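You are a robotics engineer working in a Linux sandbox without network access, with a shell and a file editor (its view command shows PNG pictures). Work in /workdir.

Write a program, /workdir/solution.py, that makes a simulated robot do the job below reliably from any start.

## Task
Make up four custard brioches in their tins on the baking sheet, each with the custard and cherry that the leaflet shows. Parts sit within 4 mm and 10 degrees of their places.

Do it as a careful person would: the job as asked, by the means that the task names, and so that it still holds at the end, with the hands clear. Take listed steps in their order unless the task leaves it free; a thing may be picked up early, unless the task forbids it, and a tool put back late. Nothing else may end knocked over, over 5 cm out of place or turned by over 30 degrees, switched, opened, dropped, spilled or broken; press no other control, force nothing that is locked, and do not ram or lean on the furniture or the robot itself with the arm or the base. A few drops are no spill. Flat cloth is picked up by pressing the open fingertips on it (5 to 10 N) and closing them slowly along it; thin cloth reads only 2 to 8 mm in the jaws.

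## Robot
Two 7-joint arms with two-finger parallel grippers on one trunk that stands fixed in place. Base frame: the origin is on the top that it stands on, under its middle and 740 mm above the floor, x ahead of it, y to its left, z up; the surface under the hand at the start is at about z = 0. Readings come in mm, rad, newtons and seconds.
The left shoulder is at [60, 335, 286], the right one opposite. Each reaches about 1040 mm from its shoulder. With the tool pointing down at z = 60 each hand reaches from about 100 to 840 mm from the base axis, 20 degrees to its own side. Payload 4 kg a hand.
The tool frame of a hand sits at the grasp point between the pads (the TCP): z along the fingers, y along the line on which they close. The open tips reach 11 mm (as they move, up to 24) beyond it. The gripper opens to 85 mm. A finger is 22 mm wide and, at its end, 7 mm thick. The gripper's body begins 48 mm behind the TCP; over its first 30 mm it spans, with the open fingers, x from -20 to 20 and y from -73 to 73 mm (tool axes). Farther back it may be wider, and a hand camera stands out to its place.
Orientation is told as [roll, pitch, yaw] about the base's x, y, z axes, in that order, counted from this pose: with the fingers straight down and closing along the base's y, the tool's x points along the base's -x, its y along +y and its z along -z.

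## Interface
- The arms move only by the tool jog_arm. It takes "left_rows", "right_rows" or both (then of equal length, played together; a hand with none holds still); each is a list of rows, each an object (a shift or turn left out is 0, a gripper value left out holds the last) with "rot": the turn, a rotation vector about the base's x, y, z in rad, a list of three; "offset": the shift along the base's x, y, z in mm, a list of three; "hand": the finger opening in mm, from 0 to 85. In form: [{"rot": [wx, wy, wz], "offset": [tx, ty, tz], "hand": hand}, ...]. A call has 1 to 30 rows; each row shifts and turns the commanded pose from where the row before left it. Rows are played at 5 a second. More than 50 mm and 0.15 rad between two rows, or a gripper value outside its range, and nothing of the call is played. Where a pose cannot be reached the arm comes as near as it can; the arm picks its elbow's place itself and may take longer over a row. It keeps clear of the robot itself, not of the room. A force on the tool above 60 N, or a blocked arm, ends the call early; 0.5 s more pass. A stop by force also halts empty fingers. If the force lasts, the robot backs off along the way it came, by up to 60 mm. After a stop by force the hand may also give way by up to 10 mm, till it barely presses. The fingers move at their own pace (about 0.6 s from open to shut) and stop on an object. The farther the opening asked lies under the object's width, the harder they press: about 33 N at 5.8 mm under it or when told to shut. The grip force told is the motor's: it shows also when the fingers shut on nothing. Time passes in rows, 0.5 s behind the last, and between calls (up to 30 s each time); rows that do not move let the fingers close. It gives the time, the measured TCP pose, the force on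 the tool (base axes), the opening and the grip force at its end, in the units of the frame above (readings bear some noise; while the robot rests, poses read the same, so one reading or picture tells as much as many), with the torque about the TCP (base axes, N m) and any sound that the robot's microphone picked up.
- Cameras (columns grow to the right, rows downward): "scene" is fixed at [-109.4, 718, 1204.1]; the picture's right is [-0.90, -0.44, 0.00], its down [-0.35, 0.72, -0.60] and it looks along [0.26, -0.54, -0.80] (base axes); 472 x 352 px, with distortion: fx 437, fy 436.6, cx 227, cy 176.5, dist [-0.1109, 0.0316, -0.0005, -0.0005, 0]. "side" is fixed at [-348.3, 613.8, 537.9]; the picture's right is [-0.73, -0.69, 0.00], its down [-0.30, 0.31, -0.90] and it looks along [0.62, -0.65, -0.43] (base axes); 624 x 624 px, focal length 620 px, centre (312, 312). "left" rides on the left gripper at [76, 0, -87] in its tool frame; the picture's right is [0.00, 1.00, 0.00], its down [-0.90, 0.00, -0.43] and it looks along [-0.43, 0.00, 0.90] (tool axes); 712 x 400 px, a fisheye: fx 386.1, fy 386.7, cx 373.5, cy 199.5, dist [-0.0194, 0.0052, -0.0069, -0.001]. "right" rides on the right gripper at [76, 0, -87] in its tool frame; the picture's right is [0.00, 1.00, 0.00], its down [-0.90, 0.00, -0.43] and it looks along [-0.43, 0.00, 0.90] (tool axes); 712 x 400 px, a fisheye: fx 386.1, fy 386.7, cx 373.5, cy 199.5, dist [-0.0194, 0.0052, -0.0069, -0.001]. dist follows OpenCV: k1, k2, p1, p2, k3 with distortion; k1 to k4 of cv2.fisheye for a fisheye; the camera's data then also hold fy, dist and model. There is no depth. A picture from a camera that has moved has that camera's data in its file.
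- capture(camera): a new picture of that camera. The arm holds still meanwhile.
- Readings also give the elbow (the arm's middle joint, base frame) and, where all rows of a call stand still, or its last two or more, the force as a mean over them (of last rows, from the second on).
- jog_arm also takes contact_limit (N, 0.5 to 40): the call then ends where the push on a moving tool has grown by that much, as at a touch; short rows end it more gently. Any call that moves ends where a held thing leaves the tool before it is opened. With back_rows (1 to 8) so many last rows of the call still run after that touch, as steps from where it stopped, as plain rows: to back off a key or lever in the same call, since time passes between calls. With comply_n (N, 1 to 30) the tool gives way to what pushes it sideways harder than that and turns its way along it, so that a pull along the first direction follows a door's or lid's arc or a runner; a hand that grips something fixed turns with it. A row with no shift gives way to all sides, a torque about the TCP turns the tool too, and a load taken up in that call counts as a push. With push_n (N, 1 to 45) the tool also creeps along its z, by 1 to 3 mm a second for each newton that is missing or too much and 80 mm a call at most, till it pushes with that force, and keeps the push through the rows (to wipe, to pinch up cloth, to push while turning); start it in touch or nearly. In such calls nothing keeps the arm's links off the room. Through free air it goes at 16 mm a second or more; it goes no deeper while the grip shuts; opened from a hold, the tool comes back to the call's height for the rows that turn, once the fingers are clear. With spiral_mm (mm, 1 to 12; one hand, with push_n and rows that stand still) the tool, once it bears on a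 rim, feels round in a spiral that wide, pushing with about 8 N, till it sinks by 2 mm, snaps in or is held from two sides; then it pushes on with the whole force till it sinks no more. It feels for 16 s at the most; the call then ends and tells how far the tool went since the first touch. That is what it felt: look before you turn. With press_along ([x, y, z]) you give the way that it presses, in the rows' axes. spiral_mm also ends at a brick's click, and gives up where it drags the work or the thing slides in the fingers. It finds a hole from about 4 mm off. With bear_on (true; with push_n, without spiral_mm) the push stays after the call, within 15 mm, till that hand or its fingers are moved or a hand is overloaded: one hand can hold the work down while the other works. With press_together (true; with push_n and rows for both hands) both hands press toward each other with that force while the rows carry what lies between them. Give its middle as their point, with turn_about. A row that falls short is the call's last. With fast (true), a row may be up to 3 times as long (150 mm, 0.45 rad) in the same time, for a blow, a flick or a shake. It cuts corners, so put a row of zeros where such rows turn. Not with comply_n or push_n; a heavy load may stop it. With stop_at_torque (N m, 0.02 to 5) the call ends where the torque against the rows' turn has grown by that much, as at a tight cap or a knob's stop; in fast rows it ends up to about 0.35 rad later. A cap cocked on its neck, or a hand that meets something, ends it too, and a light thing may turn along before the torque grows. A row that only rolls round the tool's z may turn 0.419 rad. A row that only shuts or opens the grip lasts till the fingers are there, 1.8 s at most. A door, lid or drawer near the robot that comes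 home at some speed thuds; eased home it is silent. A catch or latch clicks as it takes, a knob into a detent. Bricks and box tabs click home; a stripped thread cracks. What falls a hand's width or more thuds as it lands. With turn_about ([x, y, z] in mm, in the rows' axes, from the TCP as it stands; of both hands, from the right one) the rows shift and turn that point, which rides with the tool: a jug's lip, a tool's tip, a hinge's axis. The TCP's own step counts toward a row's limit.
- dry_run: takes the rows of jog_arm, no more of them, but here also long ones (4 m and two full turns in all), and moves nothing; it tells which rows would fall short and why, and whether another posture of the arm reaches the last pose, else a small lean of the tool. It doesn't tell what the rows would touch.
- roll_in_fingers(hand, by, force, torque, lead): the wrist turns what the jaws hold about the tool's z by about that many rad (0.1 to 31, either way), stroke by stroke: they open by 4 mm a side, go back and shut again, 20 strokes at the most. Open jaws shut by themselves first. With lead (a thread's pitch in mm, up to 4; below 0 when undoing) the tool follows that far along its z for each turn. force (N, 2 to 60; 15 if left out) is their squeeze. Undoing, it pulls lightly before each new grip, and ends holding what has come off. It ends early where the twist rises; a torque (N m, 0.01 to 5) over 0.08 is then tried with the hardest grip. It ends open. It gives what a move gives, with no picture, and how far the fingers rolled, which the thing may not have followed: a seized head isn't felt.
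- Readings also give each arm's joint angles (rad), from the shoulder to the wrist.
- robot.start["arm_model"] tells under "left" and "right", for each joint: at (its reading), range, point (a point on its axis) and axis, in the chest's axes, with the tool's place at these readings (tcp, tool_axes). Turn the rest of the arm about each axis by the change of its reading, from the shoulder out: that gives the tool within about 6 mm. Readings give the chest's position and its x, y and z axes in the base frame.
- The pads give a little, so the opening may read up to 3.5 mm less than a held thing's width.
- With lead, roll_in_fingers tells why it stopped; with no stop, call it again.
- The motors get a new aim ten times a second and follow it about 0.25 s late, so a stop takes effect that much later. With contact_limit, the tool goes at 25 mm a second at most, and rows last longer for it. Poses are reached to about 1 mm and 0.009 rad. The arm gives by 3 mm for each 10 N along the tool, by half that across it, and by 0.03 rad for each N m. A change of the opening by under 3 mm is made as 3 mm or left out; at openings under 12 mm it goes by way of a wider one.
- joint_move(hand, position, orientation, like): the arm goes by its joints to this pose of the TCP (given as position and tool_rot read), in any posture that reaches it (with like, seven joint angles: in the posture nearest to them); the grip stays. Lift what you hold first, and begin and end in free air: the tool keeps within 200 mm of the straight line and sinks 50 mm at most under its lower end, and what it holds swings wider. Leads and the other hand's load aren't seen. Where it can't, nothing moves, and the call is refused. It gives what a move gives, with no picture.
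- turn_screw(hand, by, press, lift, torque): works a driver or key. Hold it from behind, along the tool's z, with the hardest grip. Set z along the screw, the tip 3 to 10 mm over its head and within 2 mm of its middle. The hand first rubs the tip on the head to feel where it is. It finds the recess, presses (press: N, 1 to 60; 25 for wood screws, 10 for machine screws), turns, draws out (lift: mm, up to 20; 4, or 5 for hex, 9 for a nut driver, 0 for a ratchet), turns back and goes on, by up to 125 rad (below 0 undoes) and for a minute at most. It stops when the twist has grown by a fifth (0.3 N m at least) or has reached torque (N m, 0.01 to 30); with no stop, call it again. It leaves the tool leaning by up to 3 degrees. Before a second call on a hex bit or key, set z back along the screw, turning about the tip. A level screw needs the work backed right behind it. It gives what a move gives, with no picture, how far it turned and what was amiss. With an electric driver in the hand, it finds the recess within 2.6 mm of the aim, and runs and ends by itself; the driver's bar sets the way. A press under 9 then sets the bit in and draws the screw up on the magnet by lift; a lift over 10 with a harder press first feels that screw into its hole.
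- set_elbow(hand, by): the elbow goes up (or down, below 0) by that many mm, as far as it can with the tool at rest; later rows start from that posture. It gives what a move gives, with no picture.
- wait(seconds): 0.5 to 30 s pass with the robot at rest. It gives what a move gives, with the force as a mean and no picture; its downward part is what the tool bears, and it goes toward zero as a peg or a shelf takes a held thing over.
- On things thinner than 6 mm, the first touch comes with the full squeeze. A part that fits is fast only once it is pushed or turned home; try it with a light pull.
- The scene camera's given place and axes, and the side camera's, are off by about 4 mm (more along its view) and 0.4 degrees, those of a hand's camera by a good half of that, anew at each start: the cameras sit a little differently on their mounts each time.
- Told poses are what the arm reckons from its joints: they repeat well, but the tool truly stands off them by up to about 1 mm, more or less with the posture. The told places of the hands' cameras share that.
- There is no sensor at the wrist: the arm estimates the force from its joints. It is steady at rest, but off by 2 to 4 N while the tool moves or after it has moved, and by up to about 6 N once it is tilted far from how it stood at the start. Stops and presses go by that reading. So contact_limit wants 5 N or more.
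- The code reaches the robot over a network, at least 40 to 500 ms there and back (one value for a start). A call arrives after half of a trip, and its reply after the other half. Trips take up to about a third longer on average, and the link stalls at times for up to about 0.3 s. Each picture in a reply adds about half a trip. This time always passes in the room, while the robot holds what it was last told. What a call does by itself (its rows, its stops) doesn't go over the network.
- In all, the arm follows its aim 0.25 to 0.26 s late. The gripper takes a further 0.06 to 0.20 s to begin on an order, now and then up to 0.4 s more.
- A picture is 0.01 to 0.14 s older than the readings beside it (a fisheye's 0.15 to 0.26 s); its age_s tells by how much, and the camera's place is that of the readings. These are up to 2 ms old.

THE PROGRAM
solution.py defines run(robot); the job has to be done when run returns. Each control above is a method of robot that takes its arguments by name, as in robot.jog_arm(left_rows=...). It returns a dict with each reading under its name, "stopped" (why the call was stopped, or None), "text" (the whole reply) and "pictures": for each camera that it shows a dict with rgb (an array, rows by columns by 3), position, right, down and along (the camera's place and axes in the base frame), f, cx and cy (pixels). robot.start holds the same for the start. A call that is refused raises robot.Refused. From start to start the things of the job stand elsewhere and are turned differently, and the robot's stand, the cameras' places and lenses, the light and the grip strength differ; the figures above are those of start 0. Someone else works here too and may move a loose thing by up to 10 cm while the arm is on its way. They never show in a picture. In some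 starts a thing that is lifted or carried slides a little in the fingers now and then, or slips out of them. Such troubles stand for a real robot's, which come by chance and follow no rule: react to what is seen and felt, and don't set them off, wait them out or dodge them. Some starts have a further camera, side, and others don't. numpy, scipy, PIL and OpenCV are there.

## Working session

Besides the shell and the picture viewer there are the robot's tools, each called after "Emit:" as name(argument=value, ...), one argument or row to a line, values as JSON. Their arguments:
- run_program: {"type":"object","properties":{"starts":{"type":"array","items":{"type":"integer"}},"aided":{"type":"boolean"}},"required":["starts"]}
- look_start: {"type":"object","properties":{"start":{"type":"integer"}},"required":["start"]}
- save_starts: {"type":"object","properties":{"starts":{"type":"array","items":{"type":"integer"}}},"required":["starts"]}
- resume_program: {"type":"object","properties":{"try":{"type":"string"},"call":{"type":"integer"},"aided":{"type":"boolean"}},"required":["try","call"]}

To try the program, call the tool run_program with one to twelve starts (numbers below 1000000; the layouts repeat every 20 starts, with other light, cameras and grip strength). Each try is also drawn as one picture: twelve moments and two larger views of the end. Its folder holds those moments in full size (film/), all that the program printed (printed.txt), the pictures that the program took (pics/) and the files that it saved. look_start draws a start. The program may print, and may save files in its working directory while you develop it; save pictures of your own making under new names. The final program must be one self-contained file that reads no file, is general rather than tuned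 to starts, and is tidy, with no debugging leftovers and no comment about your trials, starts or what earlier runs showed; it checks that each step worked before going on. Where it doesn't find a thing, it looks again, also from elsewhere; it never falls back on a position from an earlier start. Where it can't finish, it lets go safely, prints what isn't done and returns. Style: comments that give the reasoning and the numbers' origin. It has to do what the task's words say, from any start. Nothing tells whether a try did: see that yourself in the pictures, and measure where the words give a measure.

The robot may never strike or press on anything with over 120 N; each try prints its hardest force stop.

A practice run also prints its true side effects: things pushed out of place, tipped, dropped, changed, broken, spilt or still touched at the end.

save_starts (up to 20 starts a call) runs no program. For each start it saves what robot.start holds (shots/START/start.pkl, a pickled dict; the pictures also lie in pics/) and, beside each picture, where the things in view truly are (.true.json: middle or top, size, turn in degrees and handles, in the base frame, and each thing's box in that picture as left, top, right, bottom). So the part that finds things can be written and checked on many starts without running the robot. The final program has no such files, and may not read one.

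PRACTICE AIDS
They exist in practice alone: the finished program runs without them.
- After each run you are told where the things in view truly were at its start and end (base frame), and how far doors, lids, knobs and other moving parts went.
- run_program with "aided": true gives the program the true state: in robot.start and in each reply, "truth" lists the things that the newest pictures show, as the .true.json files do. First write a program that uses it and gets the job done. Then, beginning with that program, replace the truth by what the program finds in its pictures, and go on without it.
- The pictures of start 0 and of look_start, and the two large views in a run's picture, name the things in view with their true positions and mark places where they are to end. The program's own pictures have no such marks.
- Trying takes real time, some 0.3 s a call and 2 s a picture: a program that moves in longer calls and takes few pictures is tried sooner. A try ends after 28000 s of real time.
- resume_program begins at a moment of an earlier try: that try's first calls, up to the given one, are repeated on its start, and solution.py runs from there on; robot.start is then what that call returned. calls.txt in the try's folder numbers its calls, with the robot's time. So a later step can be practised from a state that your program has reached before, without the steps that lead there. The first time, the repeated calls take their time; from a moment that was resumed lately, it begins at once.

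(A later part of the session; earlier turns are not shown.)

Emit:
run_program(
  starts=[501,504,506,513,514,516,518,519,507,512,508,509],
  aided=true,
)

```text
start 501: the program ran to its end; ended at 929 s after 695 calls; force stops 0; side effects: none; picture: runs/020_start501/film.png
truly, at the start (base frame, mm): ringed baking sheet middle [331.0, -94.0, 19.0], turned -91.0 degrees; silver fluted tin middle [176.0, 214.0, 25.0], turned 11.0 degrees; hollowed dough ball middle [474.0, 155.0, 32.0], turned 97.0 degrees; set vanilla custard middle [488.0, -65.0, 23.0], turned -7.0 degrees; red candied cherry middle [283.0, -273.0, 21.0], turned -91.0 degrees; silver fluted tin middle [419.0, 353.0, 25.0], turned -58.0 degrees; hollowed dough ball middle [317.0, 307.0, 32.0], turned -109.0 degrees; set vanilla custard middle [235.0, -408.0, 23.0], turned -110.0 degrees; red candied cherry middle [222.0, -337.0, 21.0], turned -91.0 degrees; black fluted tin middle [201.0, 327.0, 25.0], turned -89.0 degrees; hollowed dough ball middle [484.0, -435.0, 32.0], turned 56.0 degrees; set chocolate custard middle [361.0, -341.0, 23.0], turned -114.0 degrees; green candied cherry middle [223.0, -272.0, 21.0], turned -91.0 degrees; black fluted tin middle [522.0, 236.0, 20.0], turned -38.0 degrees; hollowed dough ball middle [312.0, -472.0, 32.0], turned 37.0 degrees; set chocolate custard middle [287.0, -584.0, 13.0], turned -175.0 degrees
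truly, at the end (base frame, mm): ringed baking sheet middle [331.0, -94.0, 19.0], turned -91.0 degrees; silver fluted tin middle [282.0, -43.0, 29.0], turned 12.0 degrees; hollowed dough ball middle [282.0, -43.0, 39.0], turned 98.0 degrees; set vanilla custard middle [281.0, -43.0, 58.0], turned -7.0 degrees; red candied cherry middle [281.0, -43.0, 72.0], turned -88.0 degrees; silver fluted tin middle [381.0, -145.0, 29.0], turned -58.0 degrees; hollowed dough ball middle [384.0, -45.0, 39.0], turned -108.0 degrees; set vanilla custard middle [382.0, -146.0, 58.0], turned -109.0 degrees; red candied cherry middle [382.0, -146.0, 72.0], turned -103.0 degrees; black fluted tin middle [383.0, -44.0, 29.0], turned -120.0 degrees; hollowed dough ball middle [383.0, -146.0, 39.0], turned 55.0 degrees; set chocolate custard middle [382.0, -46.0, 58.0], turned -113.0 degrees; green candied cherry middle [383.0, -46.0, 72.0], turned -91.0 degrees; black fluted tin middle [280.0, -143.0, 29.0], turned 45.0 degrees; hollowed dough ball middle [281.0, -144.0, 39.0], turned 39.0 degrees; set chocolate custard middle [280.0, -144.0, 58.0], turned 164.0 degrees
All four brioches are made up.

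start 504: the program ran to its end; ended at 936 s after 723 calls; force stops 0; side effects: none; picture: runs/020_start504/film.png
truly, at the start (base frame, mm): ringed baking sheet middle [314.0, -69.0, 19.0], turned -89.0 degrees; silver fluted tin middle [337.0, 177.0, 25.0], turned -165.0 degrees; hollowed dough ball middle [199.0, 308.0, 32.0], turned 55.0 degrees; set vanilla custard middle [465.0, -53.0, 23.0], turned -153.0 degrees; red candied cherry middle [273.0, -250.0, 21.0], turned -89.0 degrees; silver fluted tin middle [484.0, 199.0, 20.0], turned 85.0 degrees; hollowed dough ball middle [275.0, 365.0, 32.0], turned -74.0 degrees; set vanilla custard middle [245.0, -368.0, 23.0], turned -24.0 degrees; red candied cherry middle [215.0, -316.0, 21.0], turned -89.0 degrees; black fluted tin middle [185.0, 201.0, 25.0], turned -108.0 degrees; hollowed dough ball middle [379.0, -370.0, 32.0], turned 89.0 degrees; set chocolate custard middle [288.0, -562.0, 13.0], turned -167.0 degrees; green candied cherry middle [213.0, -251.0, 21.0], turned -89.0 degrees; black fluted tin middle [450.0, 355.0, 25.0], turned 65.0 degrees; hollowed dough ball middle [470.0, -464.0, 32.0], turned 39.0 degrees; set chocolate custard middle [170.0, -262.0, 23.0], turned 125.0 degrees
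truly, at the end (base frame, mm): ringed baking sheet middle [314.0, -69.0, 19.0], turned -89.0 degrees; silver fluted tin middle [263.0, -20.0, 29.0], turned -165.0 degrees; hollowed dough ball middle [264.0, -20.0, 39.0], turned 45.0 degrees; set vanilla custard middle [263.0, -20.0, 58.0], turned -153.0 degrees; red candied cherry middle [263.0, -20.0, 72.0], turned -89.0 degrees; silver fluted tin middle [366.0, -117.0, 29.0], turned 81.0 degrees; hollowed dough ball middle [363.0, -18.0, 39.0], turned -75.0 degrees; set vanilla custard middle [365.0, -118.0, 58.0], turned -23.0 degrees; red candied cherry middle [365.0, -118.0, 72.0], turned -71.0 degrees; black fluted tin middle [363.0, -18.0, 29.0], turned -107.0 degrees; hollowed dough ball middle [366.0, -118.0, 39.0], turned 89.0 degrees; set chocolate custard middle [266.0, -120.0, 58.0], turned -101.0 degrees; green candied cherry middle [363.0, -18.0, 72.0], turned -88.0 degrees; black fluted tin middle [266.0, -120.0, 29.0], turned 65.0 degrees; hollowed dough ball middle [267.0, -120.0, 39.0], turned 45.0 degrees; set chocolate custard middle [363.0, -18.0, 58.0], turned 154.0 degrees
Taking stock: the part has slipped out of the fingers.
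Taking stock: the part has slipped out of the fingers.
All four brioches are made up.

start 506: the program ran to its end; ended at 1012 s after 742 calls; force stops 0; side effects: none; picture: runs/020_start506/film.png
truly, at the start (base frame, mm): ringed baking sheet middle [345.0, -200.0, 19.0], turned -90.0 degrees; silver fluted tin middle [224.0, 78.0, 25.0], turned 1.0 degrees; hollowed dough ball middle [420.0, 3.0, 32.0], turned -103.0 degrees; set vanilla custard middle [491.0, -334.0, 23.0], turned 106.0 degrees; red candied cherry middle [300.0, -380.0, 21.0], turned -90.0 degrees; silver fluted tin middle [316.0, 109.0, 25.0], turned -99.0 degrees; hollowed dough ball middle [490.0, 49.0, 32.0], turned -91.0 degrees; set vanilla custard middle [388.0, -519.0, 23.0], turned 164.0 degrees; red candied cherry middle [240.0, -445.0, 21.0], turned -90.0 degrees; black fluted tin middle [402.0, 164.0, 25.0], turned 173.0 degrees; hollowed dough ball middle [297.0, -656.0, 32.0], turned 153.0 degrees; set chocolate custard middle [163.0, -326.0, 13.0], turned -90.0 degrees; green candied cherry middle [240.0, -380.0, 21.0], turned -90.0 degrees; black fluted tin middle [402.0, 281.0, 20.0], turned -9.0 degrees; hollowed dough ball middle [403.0, -659.0, 32.0], turned 81.0 degrees; set chocolate custard middle [502.0, -471.0, 23.0], turned -46.0 degrees
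truly, at the end (base frame, mm): ringed baking sheet middle [345.0, -200.0, 19.0], turned -90.0 degrees; silver fluted tin middle [295.0, -150.0, 29.0], turned 1.0 degrees; hollowed dough ball middle [295.0, -150.0, 39.0], turned -104.0 degrees; set vanilla custard middle [294.0, -152.0, 58.0], turned 107.0 degrees; red candied cherry middle [293.0, -151.0, 73.0], turned -90.0 degrees; silver fluted tin middle [395.0, -250.0, 29.0], turned -101.0 degrees; hollowed dough ball middle [394.0, -251.0, 39.0], turned -91.0 degrees; set vanilla custard middle [393.0, -251.0, 58.0], turned 165.0 degrees; red candied cherry middle [393.0, -251.0, 72.0], turned -89.0 degrees; black fluted tin middle [396.0, -149.0, 29.0], turned 173.0 degrees; hollowed dough ball middle [295.0, -249.0, 39.0], turned 154.0 degrees; set chocolate custard middle [294.0, -249.0, 58.0], turned -75.0 degrees; green candied cherry middle [395.0, -151.0, 72.0], turned -92.0 degrees; black fluted tin middle [295.0, -249.0, 29.0], turned -71.0 degrees; hollowed dough ball middle [396.0, -150.0, 39.0], turned 80.0 degrees; set chocolate custard middle [395.0, -151.0, 58.0], turned -45.0 degrees
All four brioches are made up.

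start 513: the program ran to its end; ended at 1042 s after 899 calls; force stops 0; side effects: none; picture: runs/020_start513/film.png
truly, at the start (base frame, mm): ringed baking sheet middle [345.0, -100.0, 19.0], turned -90.0 degrees; silver fluted tin middle [337.0, 358.0, 25.0], turned 126.0 degrees; hollowed dough ball middle [447.0, 391.0, 22.0], turned 4.0 degrees; set vanilla custard middle [475.0, -260.0, 23.0], turned -114.0 degrees; red candied cherry middle [300.0, -280.0, 21.0], turned -90.0 degrees; silver fluted tin middle [315.0, 81.0, 25.0], turned 44.0 degrees; hollowed dough ball middle [211.0, 224.0, 32.0], turned -36.0 degrees; set vanilla custard middle [506.0, -444.0, 23.0], turned -113.0 degrees; red candied cherry middle [240.0, -345.0, 21.0], turned -90.0 degrees; black fluted tin middle [212.0, 316.0, 25.0], turned 63.0 degrees; hollowed dough ball middle [406.0, -591.0, 22.0], turned -58.0 degrees; set chocolate custard middle [165.0, -367.0, 13.0], turned 96.0 degrees; green candied cherry middle [240.0, -280.0, 21.0], turned -90.0 degrees; black fluted tin middle [457.0, 258.0, 25.0], turned 89.0 degrees; hollowed dough ball middle [150.0, -289.0, 22.0], turned -146.0 degrees; set chocolate custard middle [392.0, -416.0, 23.0], turned 34.0 degrees
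truly, at the end (base frame, mm): ringed baking sheet middle [345.0, -100.0, 19.0], turned -90.0 degrees; silver fluted tin middle [395.0, -150.0, 29.0], turned 127.0 degrees; hollowed dough ball middle [395.0, -50.0, 39.0], turned -15.0 degrees; set vanilla custard middle [294.0, -50.0, 58.0], turned -113.0 degrees; red candied cherry middle [294.0, -50.0, 72.0], turned -105.0 degrees; silver fluted tin middle [295.0, -50.0, 29.0], turned 45.0 degrees; hollowed dough ball middle [295.0, -50.0, 39.0], turned -37.0 degrees; set vanilla custard middle [395.0, -150.0, 58.0], turned -112.0 degrees; red candied cherry middle [395.0, -151.0, 72.0], turned -93.0 degrees; black fluted tin middle [295.0, -150.0, 29.0], turned 93.0 degrees; hollowed dough ball middle [294.0, -151.0, 39.0], turned -75.0 degrees; set chocolate custard middle [293.0, -150.0, 58.0], turned 165.0 degrees; green candied cherry middle [395.0, -50.0, 72.0], turned -90.0 degrees; black fluted tin middle [396.0, -50.0, 29.0], turned 89.0 degrees; hollowed dough ball middle [396.0, -151.0, 39.0], turned -105.0 degrees; set chocolate custard middle [395.0, -51.0, 58.0], turned 34.0 degrees
All four brioches are made up.

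start 514: the program ran to its end; ended at 958 s after 754 calls; force stops 0; side effects: none; picture: runs/020_start514/film.png
truly, at the start (base frame, mm): ringed baking sheet middle [345.0, 0.0, 19.0], turned -90.0 degrees; silver fluted tin middle [197.0, 356.0, 25.0], turned 59.0 degrees; hollowed dough ball middle [411.0, 441.0, 32.0], turned 76.0 degrees; set vanilla custard middle [491.0, 4.0, 23.0], turned 133.0 degrees; red candied cherry middle [300.0, -180.0, 21.0], turned -90.0 degrees; silver fluted tin middle [217.0, 448.0, 25.0], turned -154.0 degrees; hollowed dough ball middle [186.0, 216.0, 32.0], turned 101.0 degrees; set vanilla custard middle [427.0, -141.0, 23.0], turned -149.0 degrees; red candied cherry middle [240.0, -245.0, 21.0], turned -90.0 degrees; black fluted tin middle [270.0, 246.0, 25.0], turned -45.0 degrees; hollowed dough ball middle [333.0, -338.0, 32.0], turned -131.0 degrees; set chocolate custard middle [239.0, -458.0, 23.0], turned 17.0 degrees; green candied cherry middle [240.0, -180.0, 21.0], turned -90.0 degrees; black fluted tin middle [449.0, 237.0, 25.0], turned -113.0 degrees; hollowed dough ball middle [158.0, -227.0, 22.0], turned 36.0 degrees; set chocolate custard middle [149.0, 24.0, 13.0], turned -90.0 degrees
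truly, at the end (base frame, mm): ringed baking sheet middle [345.0, 0.0, 19.0], turned -90.0 degrees; silver fluted tin middle [296.0, 50.0, 29.0], turned 58.0 degrees; hollowed dough ball middle [396.0, 50.0, 39.0], turned 74.0 degrees; set vanilla custard middle [295.0, 50.0, 58.0], turned 132.0 degrees; red candied cherry middle [295.0, 50.0, 72.0], turned -90.0 degrees; silver fluted tin middle [395.0, -49.0, 29.0], turned -154.0 degrees; hollowed dough ball middle [296.0, 49.0, 39.0], turned 103.0 degrees; set vanilla custard middle [395.0, -50.0, 58.0], turned -149.0 degrees; red candied cherry middle [395.0, -50.0, 72.0], turned -89.0 degrees; black fluted tin middle [296.0, -50.0, 29.0], turned -45.0 degrees; hollowed dough ball middle [396.0, -50.0, 39.0], turned -133.0 degrees; set chocolate custard middle [395.0, 50.0, 58.0], turned 17.0 degrees; green candied cherry middle [395.0, 50.0, 72.0], turned -90.0 degrees; black fluted tin middle [394.0, 50.0, 29.0], turned -112.0 degrees; hollowed dough ball middle [296.0, -51.0, 39.0], turned 165.0 degrees; set chocolate custard middle [295.0, -51.0, 58.0], turned 167.0 degrees
All four brioches are made up.

start 516: the program ran to its end; ended at 932 s after 802 calls; force stops 0; side effects: none; picture: runs/020_start516/film.png
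truly, at the start (base frame, mm): ringed baking sheet middle [321.0, 8.0, 19.0], turned -91.0 degrees; silver fluted tin middle [167.0, 52.0, 25.0], turned -8.0 degrees; hollowed dough ball middle [511.0, 329.0, 21.0], turned -149.0 degrees; set vanilla custard middle [433.0, -169.0, 23.0], turned -95.0 degrees; red candied cherry middle [272.0, -171.0, 21.0], turned -91.0 degrees; silver fluted tin middle [210.0, 413.0, 25.0], turned 83.0 degrees; hollowed dough ball middle [322.0, 181.0, 32.0], turned 129.0 degrees; set vanilla custard middle [337.0, -403.0, 23.0], turned -74.0 degrees; red candied cherry middle [211.0, -235.0, 21.0], turned -91.0 degrees; black fluted tin middle [171.0, 242.0, 25.0], turned -61.0 degrees; hollowed dough ball middle [270.0, -430.0, 32.0], turned 27.0 degrees; set chocolate custard middle [384.0, -501.0, 11.0], turned -66.0 degrees; green candied cherry middle [212.0, -170.0, 21.0], turned -91.0 degrees; black fluted tin middle [294.0, 347.0, 25.0], turned 131.0 degrees; hollowed dough ball middle [401.0, -301.0, 32.0], turned -49.0 degrees; set chocolate custard middle [329.0, -314.0, 23.0], turned 80.0 degrees
truly, at the end (base frame, mm): ringed baking sheet middle [321.0, 8.0, 19.0], turned -91.0 degrees; silver fluted tin middle [271.0, 59.0, 29.0], turned -8.0 degrees; hollowed dough ball middle [268.0, -40.0, 39.0], turned 136.0 degrees; set vanilla custard middle [271.0, 59.0, 58.0], turned -96.0 degrees; red candied cherry middle [271.0, 59.0, 72.0], turned -87.0 degrees; silver fluted tin middle [369.0, -43.0, 29.0], turned 39.0 degrees; hollowed dough ball middle [271.0, 59.0, 39.0], turned 130.0 degrees; set vanilla custard middle [368.0, -42.0, 58.0], turned -75.0 degrees; red candied cherry middle [368.0, -42.0,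 72.0], turned -89.0 degrees; black fluted tin middle [370.0, 58.0, 29.0], turned -62.0 degrees; hollowed dough ball middle [371.0, 57.0, 39.0], turned 26.0 degrees; set chocolate custard middle [268.0, -41.0, 58.0], turned -165.0 degrees; green candied cherry middle [371.0, 56.0, 72.0], turned -90.0 degrees; black fluted tin middle [270.0, -40.0, 29.0], turned 127.0 degrees; hollowed dough ball middle [369.0, -43.0, 39.0], turned -46.0 degrees; set chocolate custard middle [371.0, 56.0, 58.0], turned 78.0 degrees
Taking stock: the silver tin isn't where it was.
Taking stock: the black tin isn't where it was.
Taking stock: the chocolate custard doesn't sit right.
All four brioches are made up.

start 518: the program ran to its end; ended at 848 s after 686 calls; force stops 0; side effects: none; picture: runs/020_start518/film.png
truly, at the start (base frame, mm): ringed baking sheet middle [295.0, 50.0, 19.0], turned -90.0 degrees; silver fluted tin middle [163.0, 393.0, 25.0], turned 1.0 degrees; hollowed dough ball middle [274.0, 332.0, 32.0], turned -66.0 degrees; set vanilla custard middle [450.0, -31.0, 23.0], turned 165.0 degrees; red candied cherry middle [250.0, -130.0, 21.0], turned -90.0 degrees; silver fluted tin middle [480.0, 369.0, 21.0], turned -89.0 degrees; hollowed dough ball middle [244.0, 412.0, 32.0], turned -52.0 degrees; set vanilla custard middle [116.0, -15.0, 11.0], turned 29.0 degrees; red candied cherry middle [190.0, -195.0, 21.0], turned -90.0 degrees; black fluted tin middle [370.0, 222.0, 25.0], turned -105.0 degrees; hollowed dough ball middle [443.0, -304.0, 32.0], turned -89.0 degrees; set chocolate custard middle [116.0, -198.0, 11.0], turned -176.0 degrees; green candied cherry middle [190.0, -130.0, 21.0], turned -90.0 degrees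; black fluted tin middle [441.0, 459.0, 25.0], turned 49.0 degrees; hollowed dough ball middle [234.0, -288.0, 32.0], turned -177.0 degrees; set chocolate custard middle [351.0, -441.0, 13.0], turned -2.0 degrees
truly, at the end (base frame, mm): ringed baking sheet middle [295.0, 50.0, 19.0], turned -90.0 degrees; silver fluted tin middle [247.0, 101.0, 29.0], turned 1.0 degrees; hollowed dough ball middle [245.0, 100.0, 39.0], turned -67.0 degrees; set vanilla custard middle [345.0, 0.0, 58.0], turned 165.0 degrees; red candied cherry middle [244.0, 100.0, 72.0], turned -91.0 degrees; silver fluted tin middle [345.0, 0.0, 29.0], turned -19.0 degrees; hollowed dough ball middle [344.0, 101.0, 39.0], turned -51.0 degrees; set vanilla custard middle [244.0, 100.0, 58.0], turned -152.0 degrees; red candied cherry middle [345.0, 0.0, 72.0], turned -90.0 degrees; black fluted tin middle [344.0, 101.0, 29.0], turned -91.0 degrees; hollowed dough ball middle [246.0, 0.0, 39.0], turned -86.0 degrees; set chocolate custard middle [343.0, 101.0, 58.0], turned -176.0 degrees; green candied cherry middle [343.0, 101.0, 72.0], turned -96.0 degrees; black fluted tin middle [246.0, 0.0, 29.0], turned 35.0 degrees; hollowed dough ball middle [345.0, 1.0, 39.0], turned -173.0 degrees; set chocolate custard middle [246.0, 0.0, 58.0], turned -15.0 degrees
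Taking stock: the part has slipped out of the fingers.
Taking stock: the dough ball isn't where it was.
All four brioches are made up.

start 519: the program ran to its end; ended at 722 s after 660 calls; force stops 0; side effects: none; picture: runs/020_start519/film.png
truly, at the start (base frame, mm): ringed baking sheet middle [319.0, -132.0, 19.0], turned -92.0 degrees; silver fluted tin middle [180.0, 221.0, 25.0], turned 34.0 degrees; hollowed dough ball middle [268.0, 70.0, 32.0], turned -123.0 degrees; set vanilla custard middle [464.0, -145.0, 23.0], turned 64.0 degrees; red candied cherry middle [268.0, -310.0, 21.0], turned -92.0 degrees; silver fluted tin middle [358.0, 55.0, 25.0], turned 83.0 degrees; hollowed dough ball middle [352.0, 310.0, 32.0], turned -166.0 degrees; set vanilla custard middle [412.0, -586.0, 23.0], turned 55.0 degrees; red candied cherry middle [205.0, -373.0, 21.0], turned -92.0 degrees; black fluted tin middle [363.0, 173.0, 25.0], turned -55.0 degrees; hollowed dough ball middle [326.0, -507.0, 32.0], turned 22.0 degrees; set chocolate custard middle [436.0, -484.0, 23.0], turned -158.0 degrees; green candied cherry middle [208.0, -308.0, 21.0], turned -92.0 degrees; black fluted tin middle [519.0, 231.0, 20.0], turned 34.0 degrees; hollowed dough ball middle [315.0, -577.0, 32.0], turned 1.0 degrees; set chocolate custard middle [166.0, -158.0, 23.0], turned -112.0 degrees
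truly, at the end (base frame, mm): ringed baking sheet middle [319.0, -132.0, 19.0], turned -92.0 degrees; silver fluted tin middle [367.0, -185.0, 29.0], turned 34.0 degrees; hollowed dough ball middle [271.0, -81.0, 39.0], turned -124.0 degrees; set vanilla custard middle [271.0, -80.0, 58.0], turned 65.0 degrees; red candied cherry middle [271.0, -80.0, 72.0], turned -93.0 degrees; silver fluted tin middle [271.0, -81.0, 29.0], turned 82.0 degrees; hollowed dough ball middle [372.0, -84.0, 39.0], turned -165.0 degrees; set vanilla custard middle [368.0, -184.0, 58.0], turned 55.0 degrees; red candied cherry middle [368.0, -184.0, 72.0], turned -75.0 degrees; black fluted tin middle [372.0, -84.0, 29.0], turned -54.0 degrees; hollowed dough ball middle [367.0, -185.0, 39.0], turned 38.0 degrees; set chocolate custard middle [266.0, -179.0, 58.0], turned -143.0 degrees; green candied cherry middle [372.0, -84.0, 72.0], turned -77.0 degrees; black fluted tin middle [266.0, -180.0, 29.0], turned 45.0 degrees; hollowed dough ball middle [266.0, -180.0, 39.0], turned 4.0 degrees; set chocolate custard middle [372.0, -84.0, 58.0], turned -111.0 degrees
Taking stock: the black tin isn't where it was.
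All four brioches are made up.

start 507: the program ran to its end; ended at 751 s after 585 calls; force stops 0; side effects: none; picture: runs/020_start507/film.png
truly, at the start (base frame, mm): ringed baking sheet middle [345.0, -200.0, 19.0], turned -90.0 degrees; silver fluted tin middle [234.0, 258.0, 25.0], turned 163.0 degrees; hollowed dough ball middle [243.0, -32.0, 32.0], turned -74.0 degrees; set vanilla custard middle [485.0, -400.0, 23.0], turned 177.0 degrees; red candied cherry middle [300.0, -380.0, 21.0], turned -90.0 degrees; silver fluted tin middle [470.0, 225.0, 25.0], turned -27.0 degrees; hollowed dough ball middle [509.0, 136.0, 32.0], turned 180.0 degrees; set vanilla custard middle [467.0, -611.0, 23.0], turned -169.0 degrees; red candied cherry middle [240.0, -445.0, 21.0], turned -90.0 degrees; black fluted tin middle [455.0, 42.0, 25.0], turned 93.0 degrees; hollowed dough ball middle [306.0, -536.0, 32.0], turned -19.0 degrees; set chocolate custard middle [343.0, -651.0, 23.0], turned -105.0 degrees; green candied cherry middle [240.0, -380.0, 21.0], turned -90.0 degrees; black fluted tin middle [168.0, -164.0, 19.0], turned -18.0 degrees; hollowed dough ball middle [363.0, -462.0, 32.0], turned 172.0 degrees; set chocolate custard middle [165.0, -431.0, 11.0], turned -12.0 degrees
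truly, at the end (base frame, mm): ringed baking sheet middle [345.0, -200.0, 19.0], turned -90.0 degrees; silver fluted tin middle [295.0, -150.0, 29.0], turned 164.0 degrees; hollowed dough ball middle [295.0, -151.0, 39.0], turned -75.0 degrees; set vanilla custard middle [294.0, -151.0, 58.0], turned 175.0 degrees; red candied cherry middle [294.0, -151.0, 72.0], turned -90.0 degrees; silver fluted tin middle [394.0, -250.0, 29.0], turned -102.0 degrees; hollowed dough ball middle [396.0, -151.0, 39.0], turned 180.0 degrees; set vanilla custard middle [395.0, -250.0, 58.0], turned -170.0 degrees; red candied cherry middle [395.0, -250.0, 72.0], turned -93.0 degrees; black fluted tin middle [395.0, -150.0, 29.0], turned 94.0 degrees; hollowed dough ball middle [294.0, -250.0, 39.0], turned -17.0 degrees; set chocolate custard middle [293.0, -250.0, 58.0], turned -75.0 degrees; green candied cherry middle [395.0, -151.0, 72.0], turned -94.0 degrees; black fluted tin middle [295.0, -250.0, 29.0], turned -15.0 degrees; hollowed dough ball middle [395.0, -251.0, 39.0], turned 171.0 degrees; set chocolate custard middle [395.0, -151.0, 58.0], turned -13.0 degrees
All four brioches are made up.

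start 512: the program ran to its end; ended at 604 s after 543 calls; force stops 0; side effects: none; picture: runs/020_start512/film.png
truly, at the start (base frame, mm): ringed baking sheet middle [331.0, -68.0, 19.0], turned -90.0 degrees; silver fluted tin middle [336.0, 219.0, 25.0], turned 32.0 degrees; hollowed dough ball middle [422.0, 334.0, 32.0], turned 156.0 degrees; set vanilla custard middle [488.0, -89.0, 23.0], turned -83.0 degrees; red candied cherry middle [287.0, -248.0, 21.0], turned -90.0 degrees; silver fluted tin middle [185.0, 282.0, 25.0], turned 62.0 degrees; hollowed dough ball middle [291.0, 356.0, 32.0], turned 23.0 degrees; set vanilla custard middle [369.0, -545.0, 11.0], turned -3.0 degrees; red candied cherry middle [228.0, -314.0, 21.0], turned -90.0 degrees; black fluted tin middle [266.0, 97.0, 25.0], turned -80.0 degrees; hollowed dough ball middle [370.0, -403.0, 32.0], turned 12.0 degrees; set chocolate custard middle [341.0, -482.0, 23.0], turned -162.0 degrees; green candied cherry middle [227.0, -249.0, 21.0], turned -90.0 degrees; black fluted tin middle [467.0, 225.0, 25.0], turned 167.0 degrees; hollowed dough ball middle [227.0, -432.0, 32.0], turned -81.0 degrees; set chocolate custard middle [481.0, -410.0, 23.0], turned -160.0 degrees
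truly, at the end (base frame, mm): ringed baking sheet middle [331.0, -68.0, 19.0], turned -90.0 degrees; silver fluted tin middle [281.0, -18.0, 29.0], turned 33.0 degrees; hollowed dough ball middle [381.0, -17.0, 39.0], turned 157.0 degrees; set vanilla custard middle [280.0, -18.0, 58.0], turned -82.0 degrees; red candied cherry middle [280.0, -18.0, 72.0], turned -91.0 degrees; silver fluted tin middle [380.0, -119.0, 29.0], turned 62.0 degrees; hollowed dough ball middle [281.0, -18.0, 39.0], turned 22.0 degrees; set vanilla custard middle [381.0, -117.0, 58.0], turned 27.0 degrees; red candied cherry middle [381.0, -117.0, 72.0], turned -77.0 degrees; black fluted tin middle [382.0, -17.0, 29.0], turned -79.0 degrees; hollowed dough ball middle [381.0, -117.0, 39.0], turned 14.0 degrees; set chocolate custard middle [281.0, -119.0, 58.0], turned -161.0 degrees; green candied cherry middle [381.0, -18.0, 72.0], turned -87.0 degrees; black fluted tin middle [283.0, -119.0, 29.0], turned 167.0 degrees; hollowed dough ball middle [283.0, -119.0, 39.0], turned -79.0 degrees; set chocolate custard middle [381.0, -18.0, 58.0], turned -159.0 degrees
Taking stock: the black tin isn't where it was.
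All four brioches are made up.

start 508: the program ran to its end; ended at 890 s after 708 calls; force stops 0; side effects: none; picture: runs/020_start508/film.png
truly, at the start (base frame, mm): ringed baking sheet middle [338.0, -151.0, 19.0], turned -90.0 degrees; silver fluted tin middle [230.0, 60.0, 25.0], turned -99.0 degrees; hollowed dough ball middle [485.0, 161.0, 32.0], turned 139.0 degrees; set vanilla custard middle [455.0, -368.0, 23.0], turned 25.0 degrees; red candied cherry middle [293.0, -331.0, 21.0], turned -90.0 degrees; silver fluted tin middle [354.0, 152.0, 25.0], turned 124.0 degrees; hollowed dough ball middle [224.0, 234.0, 32.0], turned 18.0 degrees; set vanilla custard middle [489.0, -415.0, 23.0], turned -111.0 degrees; red candied cherry middle [233.0, -396.0, 21.0], turned -90.0 degrees; black fluted tin middle [154.0, -19.0, 21.0], turned -37.0 degrees; hollowed dough ball middle [339.0, -636.0, 22.0], turned -176.0 degrees; set chocolate custard middle [438.0, -550.0, 23.0], turned 35.0 degrees; green candied cherry middle [233.0, -331.0, 21.0], turned -90.0 degrees; black fluted tin middle [453.0, 265.0, 25.0], turned -72.0 degrees; hollowed dough ball middle [243.0, -487.0, 32.0], turned 123.0 degrees; set chocolate custard middle [374.0, -424.0, 23.0], turned 14.0 degrees
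truly, at the end (base frame, mm): ringed baking sheet middle [338.0, -151.0, 19.0], turned -90.0 degrees; silver fluted tin middle [288.0, -101.0, 29.0], turned -100.0 degrees; hollowed dough ball middle [288.0, -100.0, 39.0], turned 137.0 degrees; set vanilla custard middle [287.0, -101.0, 58.0], turned 25.0 degrees; red candied cherry middle [287.0, -101.0, 72.0], turned -90.0 degrees; silver fluted tin middle [386.0, -201.0, 29.0], turned 124.0 degrees; hollowed dough ball middle [387.0, -101.0, 39.0], turned 17.0 degrees; set vanilla custard middle [386.0, -203.0, 58.0], turned -111.0 degrees; red candied cherry middle [386.0, -203.0, 72.0], turned -105.0 degrees; black fluted tin middle [288.0, -199.0, 29.0], turned -16.0 degrees; hollowed dough ball middle [288.0, -201.0, 39.0], turned -105.0 degrees; set chocolate custard middle [287.0, -201.0, 58.0], turned 50.0 degrees; green candied cherry middle [387.0, -102.0, 73.0], turned -92.0 degrees; black fluted tin middle [388.0, -101.0, 29.0], turned -73.0 degrees; hollowed dough ball middle [386.0, -202.0, 39.0], turned 123.0 degrees; set chocolate custard middle [386.0, -101.0, 58.0], turned 14.0 degrees
Taking stock: the seat for the red cherry isn't as it was.
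All four brioches are made up.

start 509: the program ran to its end; ended at 902 s after 711 calls; force stops 0; side effects: none; picture: runs/020_start509/film.png
truly, at the start (base frame, mm): ringed baking sheet middle [345.0, -50.0, 19.0], turned -90.0 degrees; silver fluted tin middle [189.0, 278.0, 25.0], turned 94.0 degrees; hollowed dough ball middle [323.0, 139.0, 32.0], turned -56.0 degrees; set vanilla custard middle [445.0, -230.0, 23.0], turned -90.0 degrees; red candied cherry middle [300.0, -230.0, 21.0], turned -90.0 degrees; silver fluted tin middle [281.0, 424.0, 19.0], turned -97.0 degrees; hollowed dough ball middle [298.0, 249.0, 32.0], turned 18.0 degrees; set vanilla custard middle [373.0, -469.0, 23.0], turned -33.0 degrees; red candied cherry middle [240.0, -295.0, 21.0], turned -90.0 degrees; black fluted tin middle [287.0, 331.0, 25.0], turned -92.0 degrees; hollowed dough ball middle [220.0, -391.0, 32.0], turned 0.0 degrees; set chocolate custard middle [410.0, -523.0, 11.0], turned -6.0 degrees; green candied cherry middle [240.0, -230.0, 21.0], turned -90.0 degrees; black fluted tin middle [163.0, 102.0, 18.0], turned -166.0 degrees; hollowed dough ball middle [186.0, -216.0, 32.0], turned 108.0 degrees; set chocolate custard middle [428.0, -323.0, 23.0], turned 2.0 degrees
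truly, at the end (base frame, mm): ringed baking sheet middle [345.0, -50.0, 19.0], turned -90.0 degrees; silver fluted tin middle [295.0, 0.0, 29.0], turned 95.0 degrees; hollowed dough ball middle [296.0, 0.0, 39.0], turned -56.0 degrees; set vanilla custard middle [295.0, 1.0, 58.0], turned -90.0 degrees; red candied cherry middle [295.0, 1.0, 72.0], turned -92.0 degrees; silver fluted tin middle [394.0, -100.0, 29.0], turned -130.0 degrees; hollowed dough ball middle [395.0, 0.0, 39.0], turned 16.0 degrees; set vanilla custard middle [395.0, -100.0, 58.0], turned -33.0 degrees; red candied cherry middle [395.0, -100.0, 72.0], turned -90.0 degrees; black fluted tin middle [395.0, 0.0, 29.0], turned -106.0 degrees; hollowed dough ball middle [294.0, -101.0, 39.0], turned 0.0 degrees; set chocolate custard middle [294.0, -101.0, 58.0], turned 24.0 degrees; green candied cherry middle [396.0, 1.0, 72.0], turned -93.0 degrees; black fluted tin middle [296.0, -101.0, 29.0], turned -167.0 degrees; hollowed dough ball middle [394.0, -101.0, 39.0], turned 106.0 degrees; set chocolate custard middle [396.0, 1.0, 58.0], turned 2.0 degrees
Taking stock: the part has slipped out of the fingers.
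All four brioches are made up.
```

```bash
cd /workdir && ls && python3 verdict.py 020
```

```text
__pycache__
bench.py
build.sh
cache_006_start21.pkl
cache_006_start26.pkl
cache_006_start28.pkl
cache_006_start31.pkl
cache_006_start33.pkl
cache_006_start36.pkl
cache_007_start100.pkl
cache_007_start101.pkl
cache_007_start102.pkl
cache_007_start103.pkl
cache_007_start104.pkl
cache_007_start105.pkl
cache_007_start107.pkl
cache_007_start109.pkl
cache_007_start114.pkl
cache_007_start115.pkl
cache_007_start117.pkl
cache_007_start118.pkl
crops.py
dev.py
ds.py
ed.py
faces.py
grips.py
held.py
lib.py
log.txt
m0.png
m1.png
mos.py
moves.py
o0
o1
old
pics
runs
shots
slides.py
solution.py
src
start0
t1.py
t10.py
t11.py
t12.py
t13.py
t14.py
t15.py
t16.py
t17.py
t18.py
t19.py
t2.py
t20.py
t21.py
t22.py
t23.py
t24.py
t25.py
t26.py
t27.py
t28.py
t29.py
t3.py
t4.py
t5.py
t6.py
t7.py
t8.py
t9.py
t_col.py
t_cus.py
t_fing.py
tab.py
tab.txt
tt.py
verdict.py
worst.py
501 worst 3.1 ['dough1 d3.1 z39 t0', 'green3?'] calls 695 pics 84 time 928 cpu 49 takes 18 
504 worst 2.1 ['green3?'] calls 723 pics 93 time 936 cpu 53 takes 20 
      ! the part has slipped out of the fingers
      ! the part has slipped out of the fingers
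506 worst 2.2 ['green3?'] calls 742 pics 95 time 1011 cpu 56 takes 20 
507 worst 2.0 ['green3?'] calls 585 pics 77 time 750 cpu 48 takes 17 
508 worst 2.8 ['green3?'] calls 708 pics 88 time 890 cpu 56 takes 19 
      ! the seat for the red cherry isn't as it was
509 worst 1.4 ['green3?'] calls 711 pics 101 time 902 cpu 52 takes 19 
      ! the part has slipped out of the fingers
512 worst 2.2 ['green3?'] calls 543 pics 76 time 604 cpu 43 takes 17 
      ! the black tin isn't where it was
513 worst 2.0 ['green3?'] calls 899 pics 105 time 1041 cpu 55 takes 22 
514 worst 1.4 ['green3?'] calls 754 pics 95 time 957 cpu 51 takes 20 
516 worst 2.4 ['green3?'] calls 802 pics 115 time 932 cpu 63 takes 23 
      ! the silver tin isn't where it was
      ! the black tin isn't where it was
      ! the chocolate custard doesn't sit right
518 worst 2.2 ['green3?'] calls 686 pics 93 time 847 cpu 56 takes 20 
      ! the part has slipped out of the fingers
      ! the dough ball isn't where it was
519 worst 1.8 ['green3?'] calls 660 pics 118 time 721 cpu 70 takes 18 
      ! the black tin isn't where it was
```

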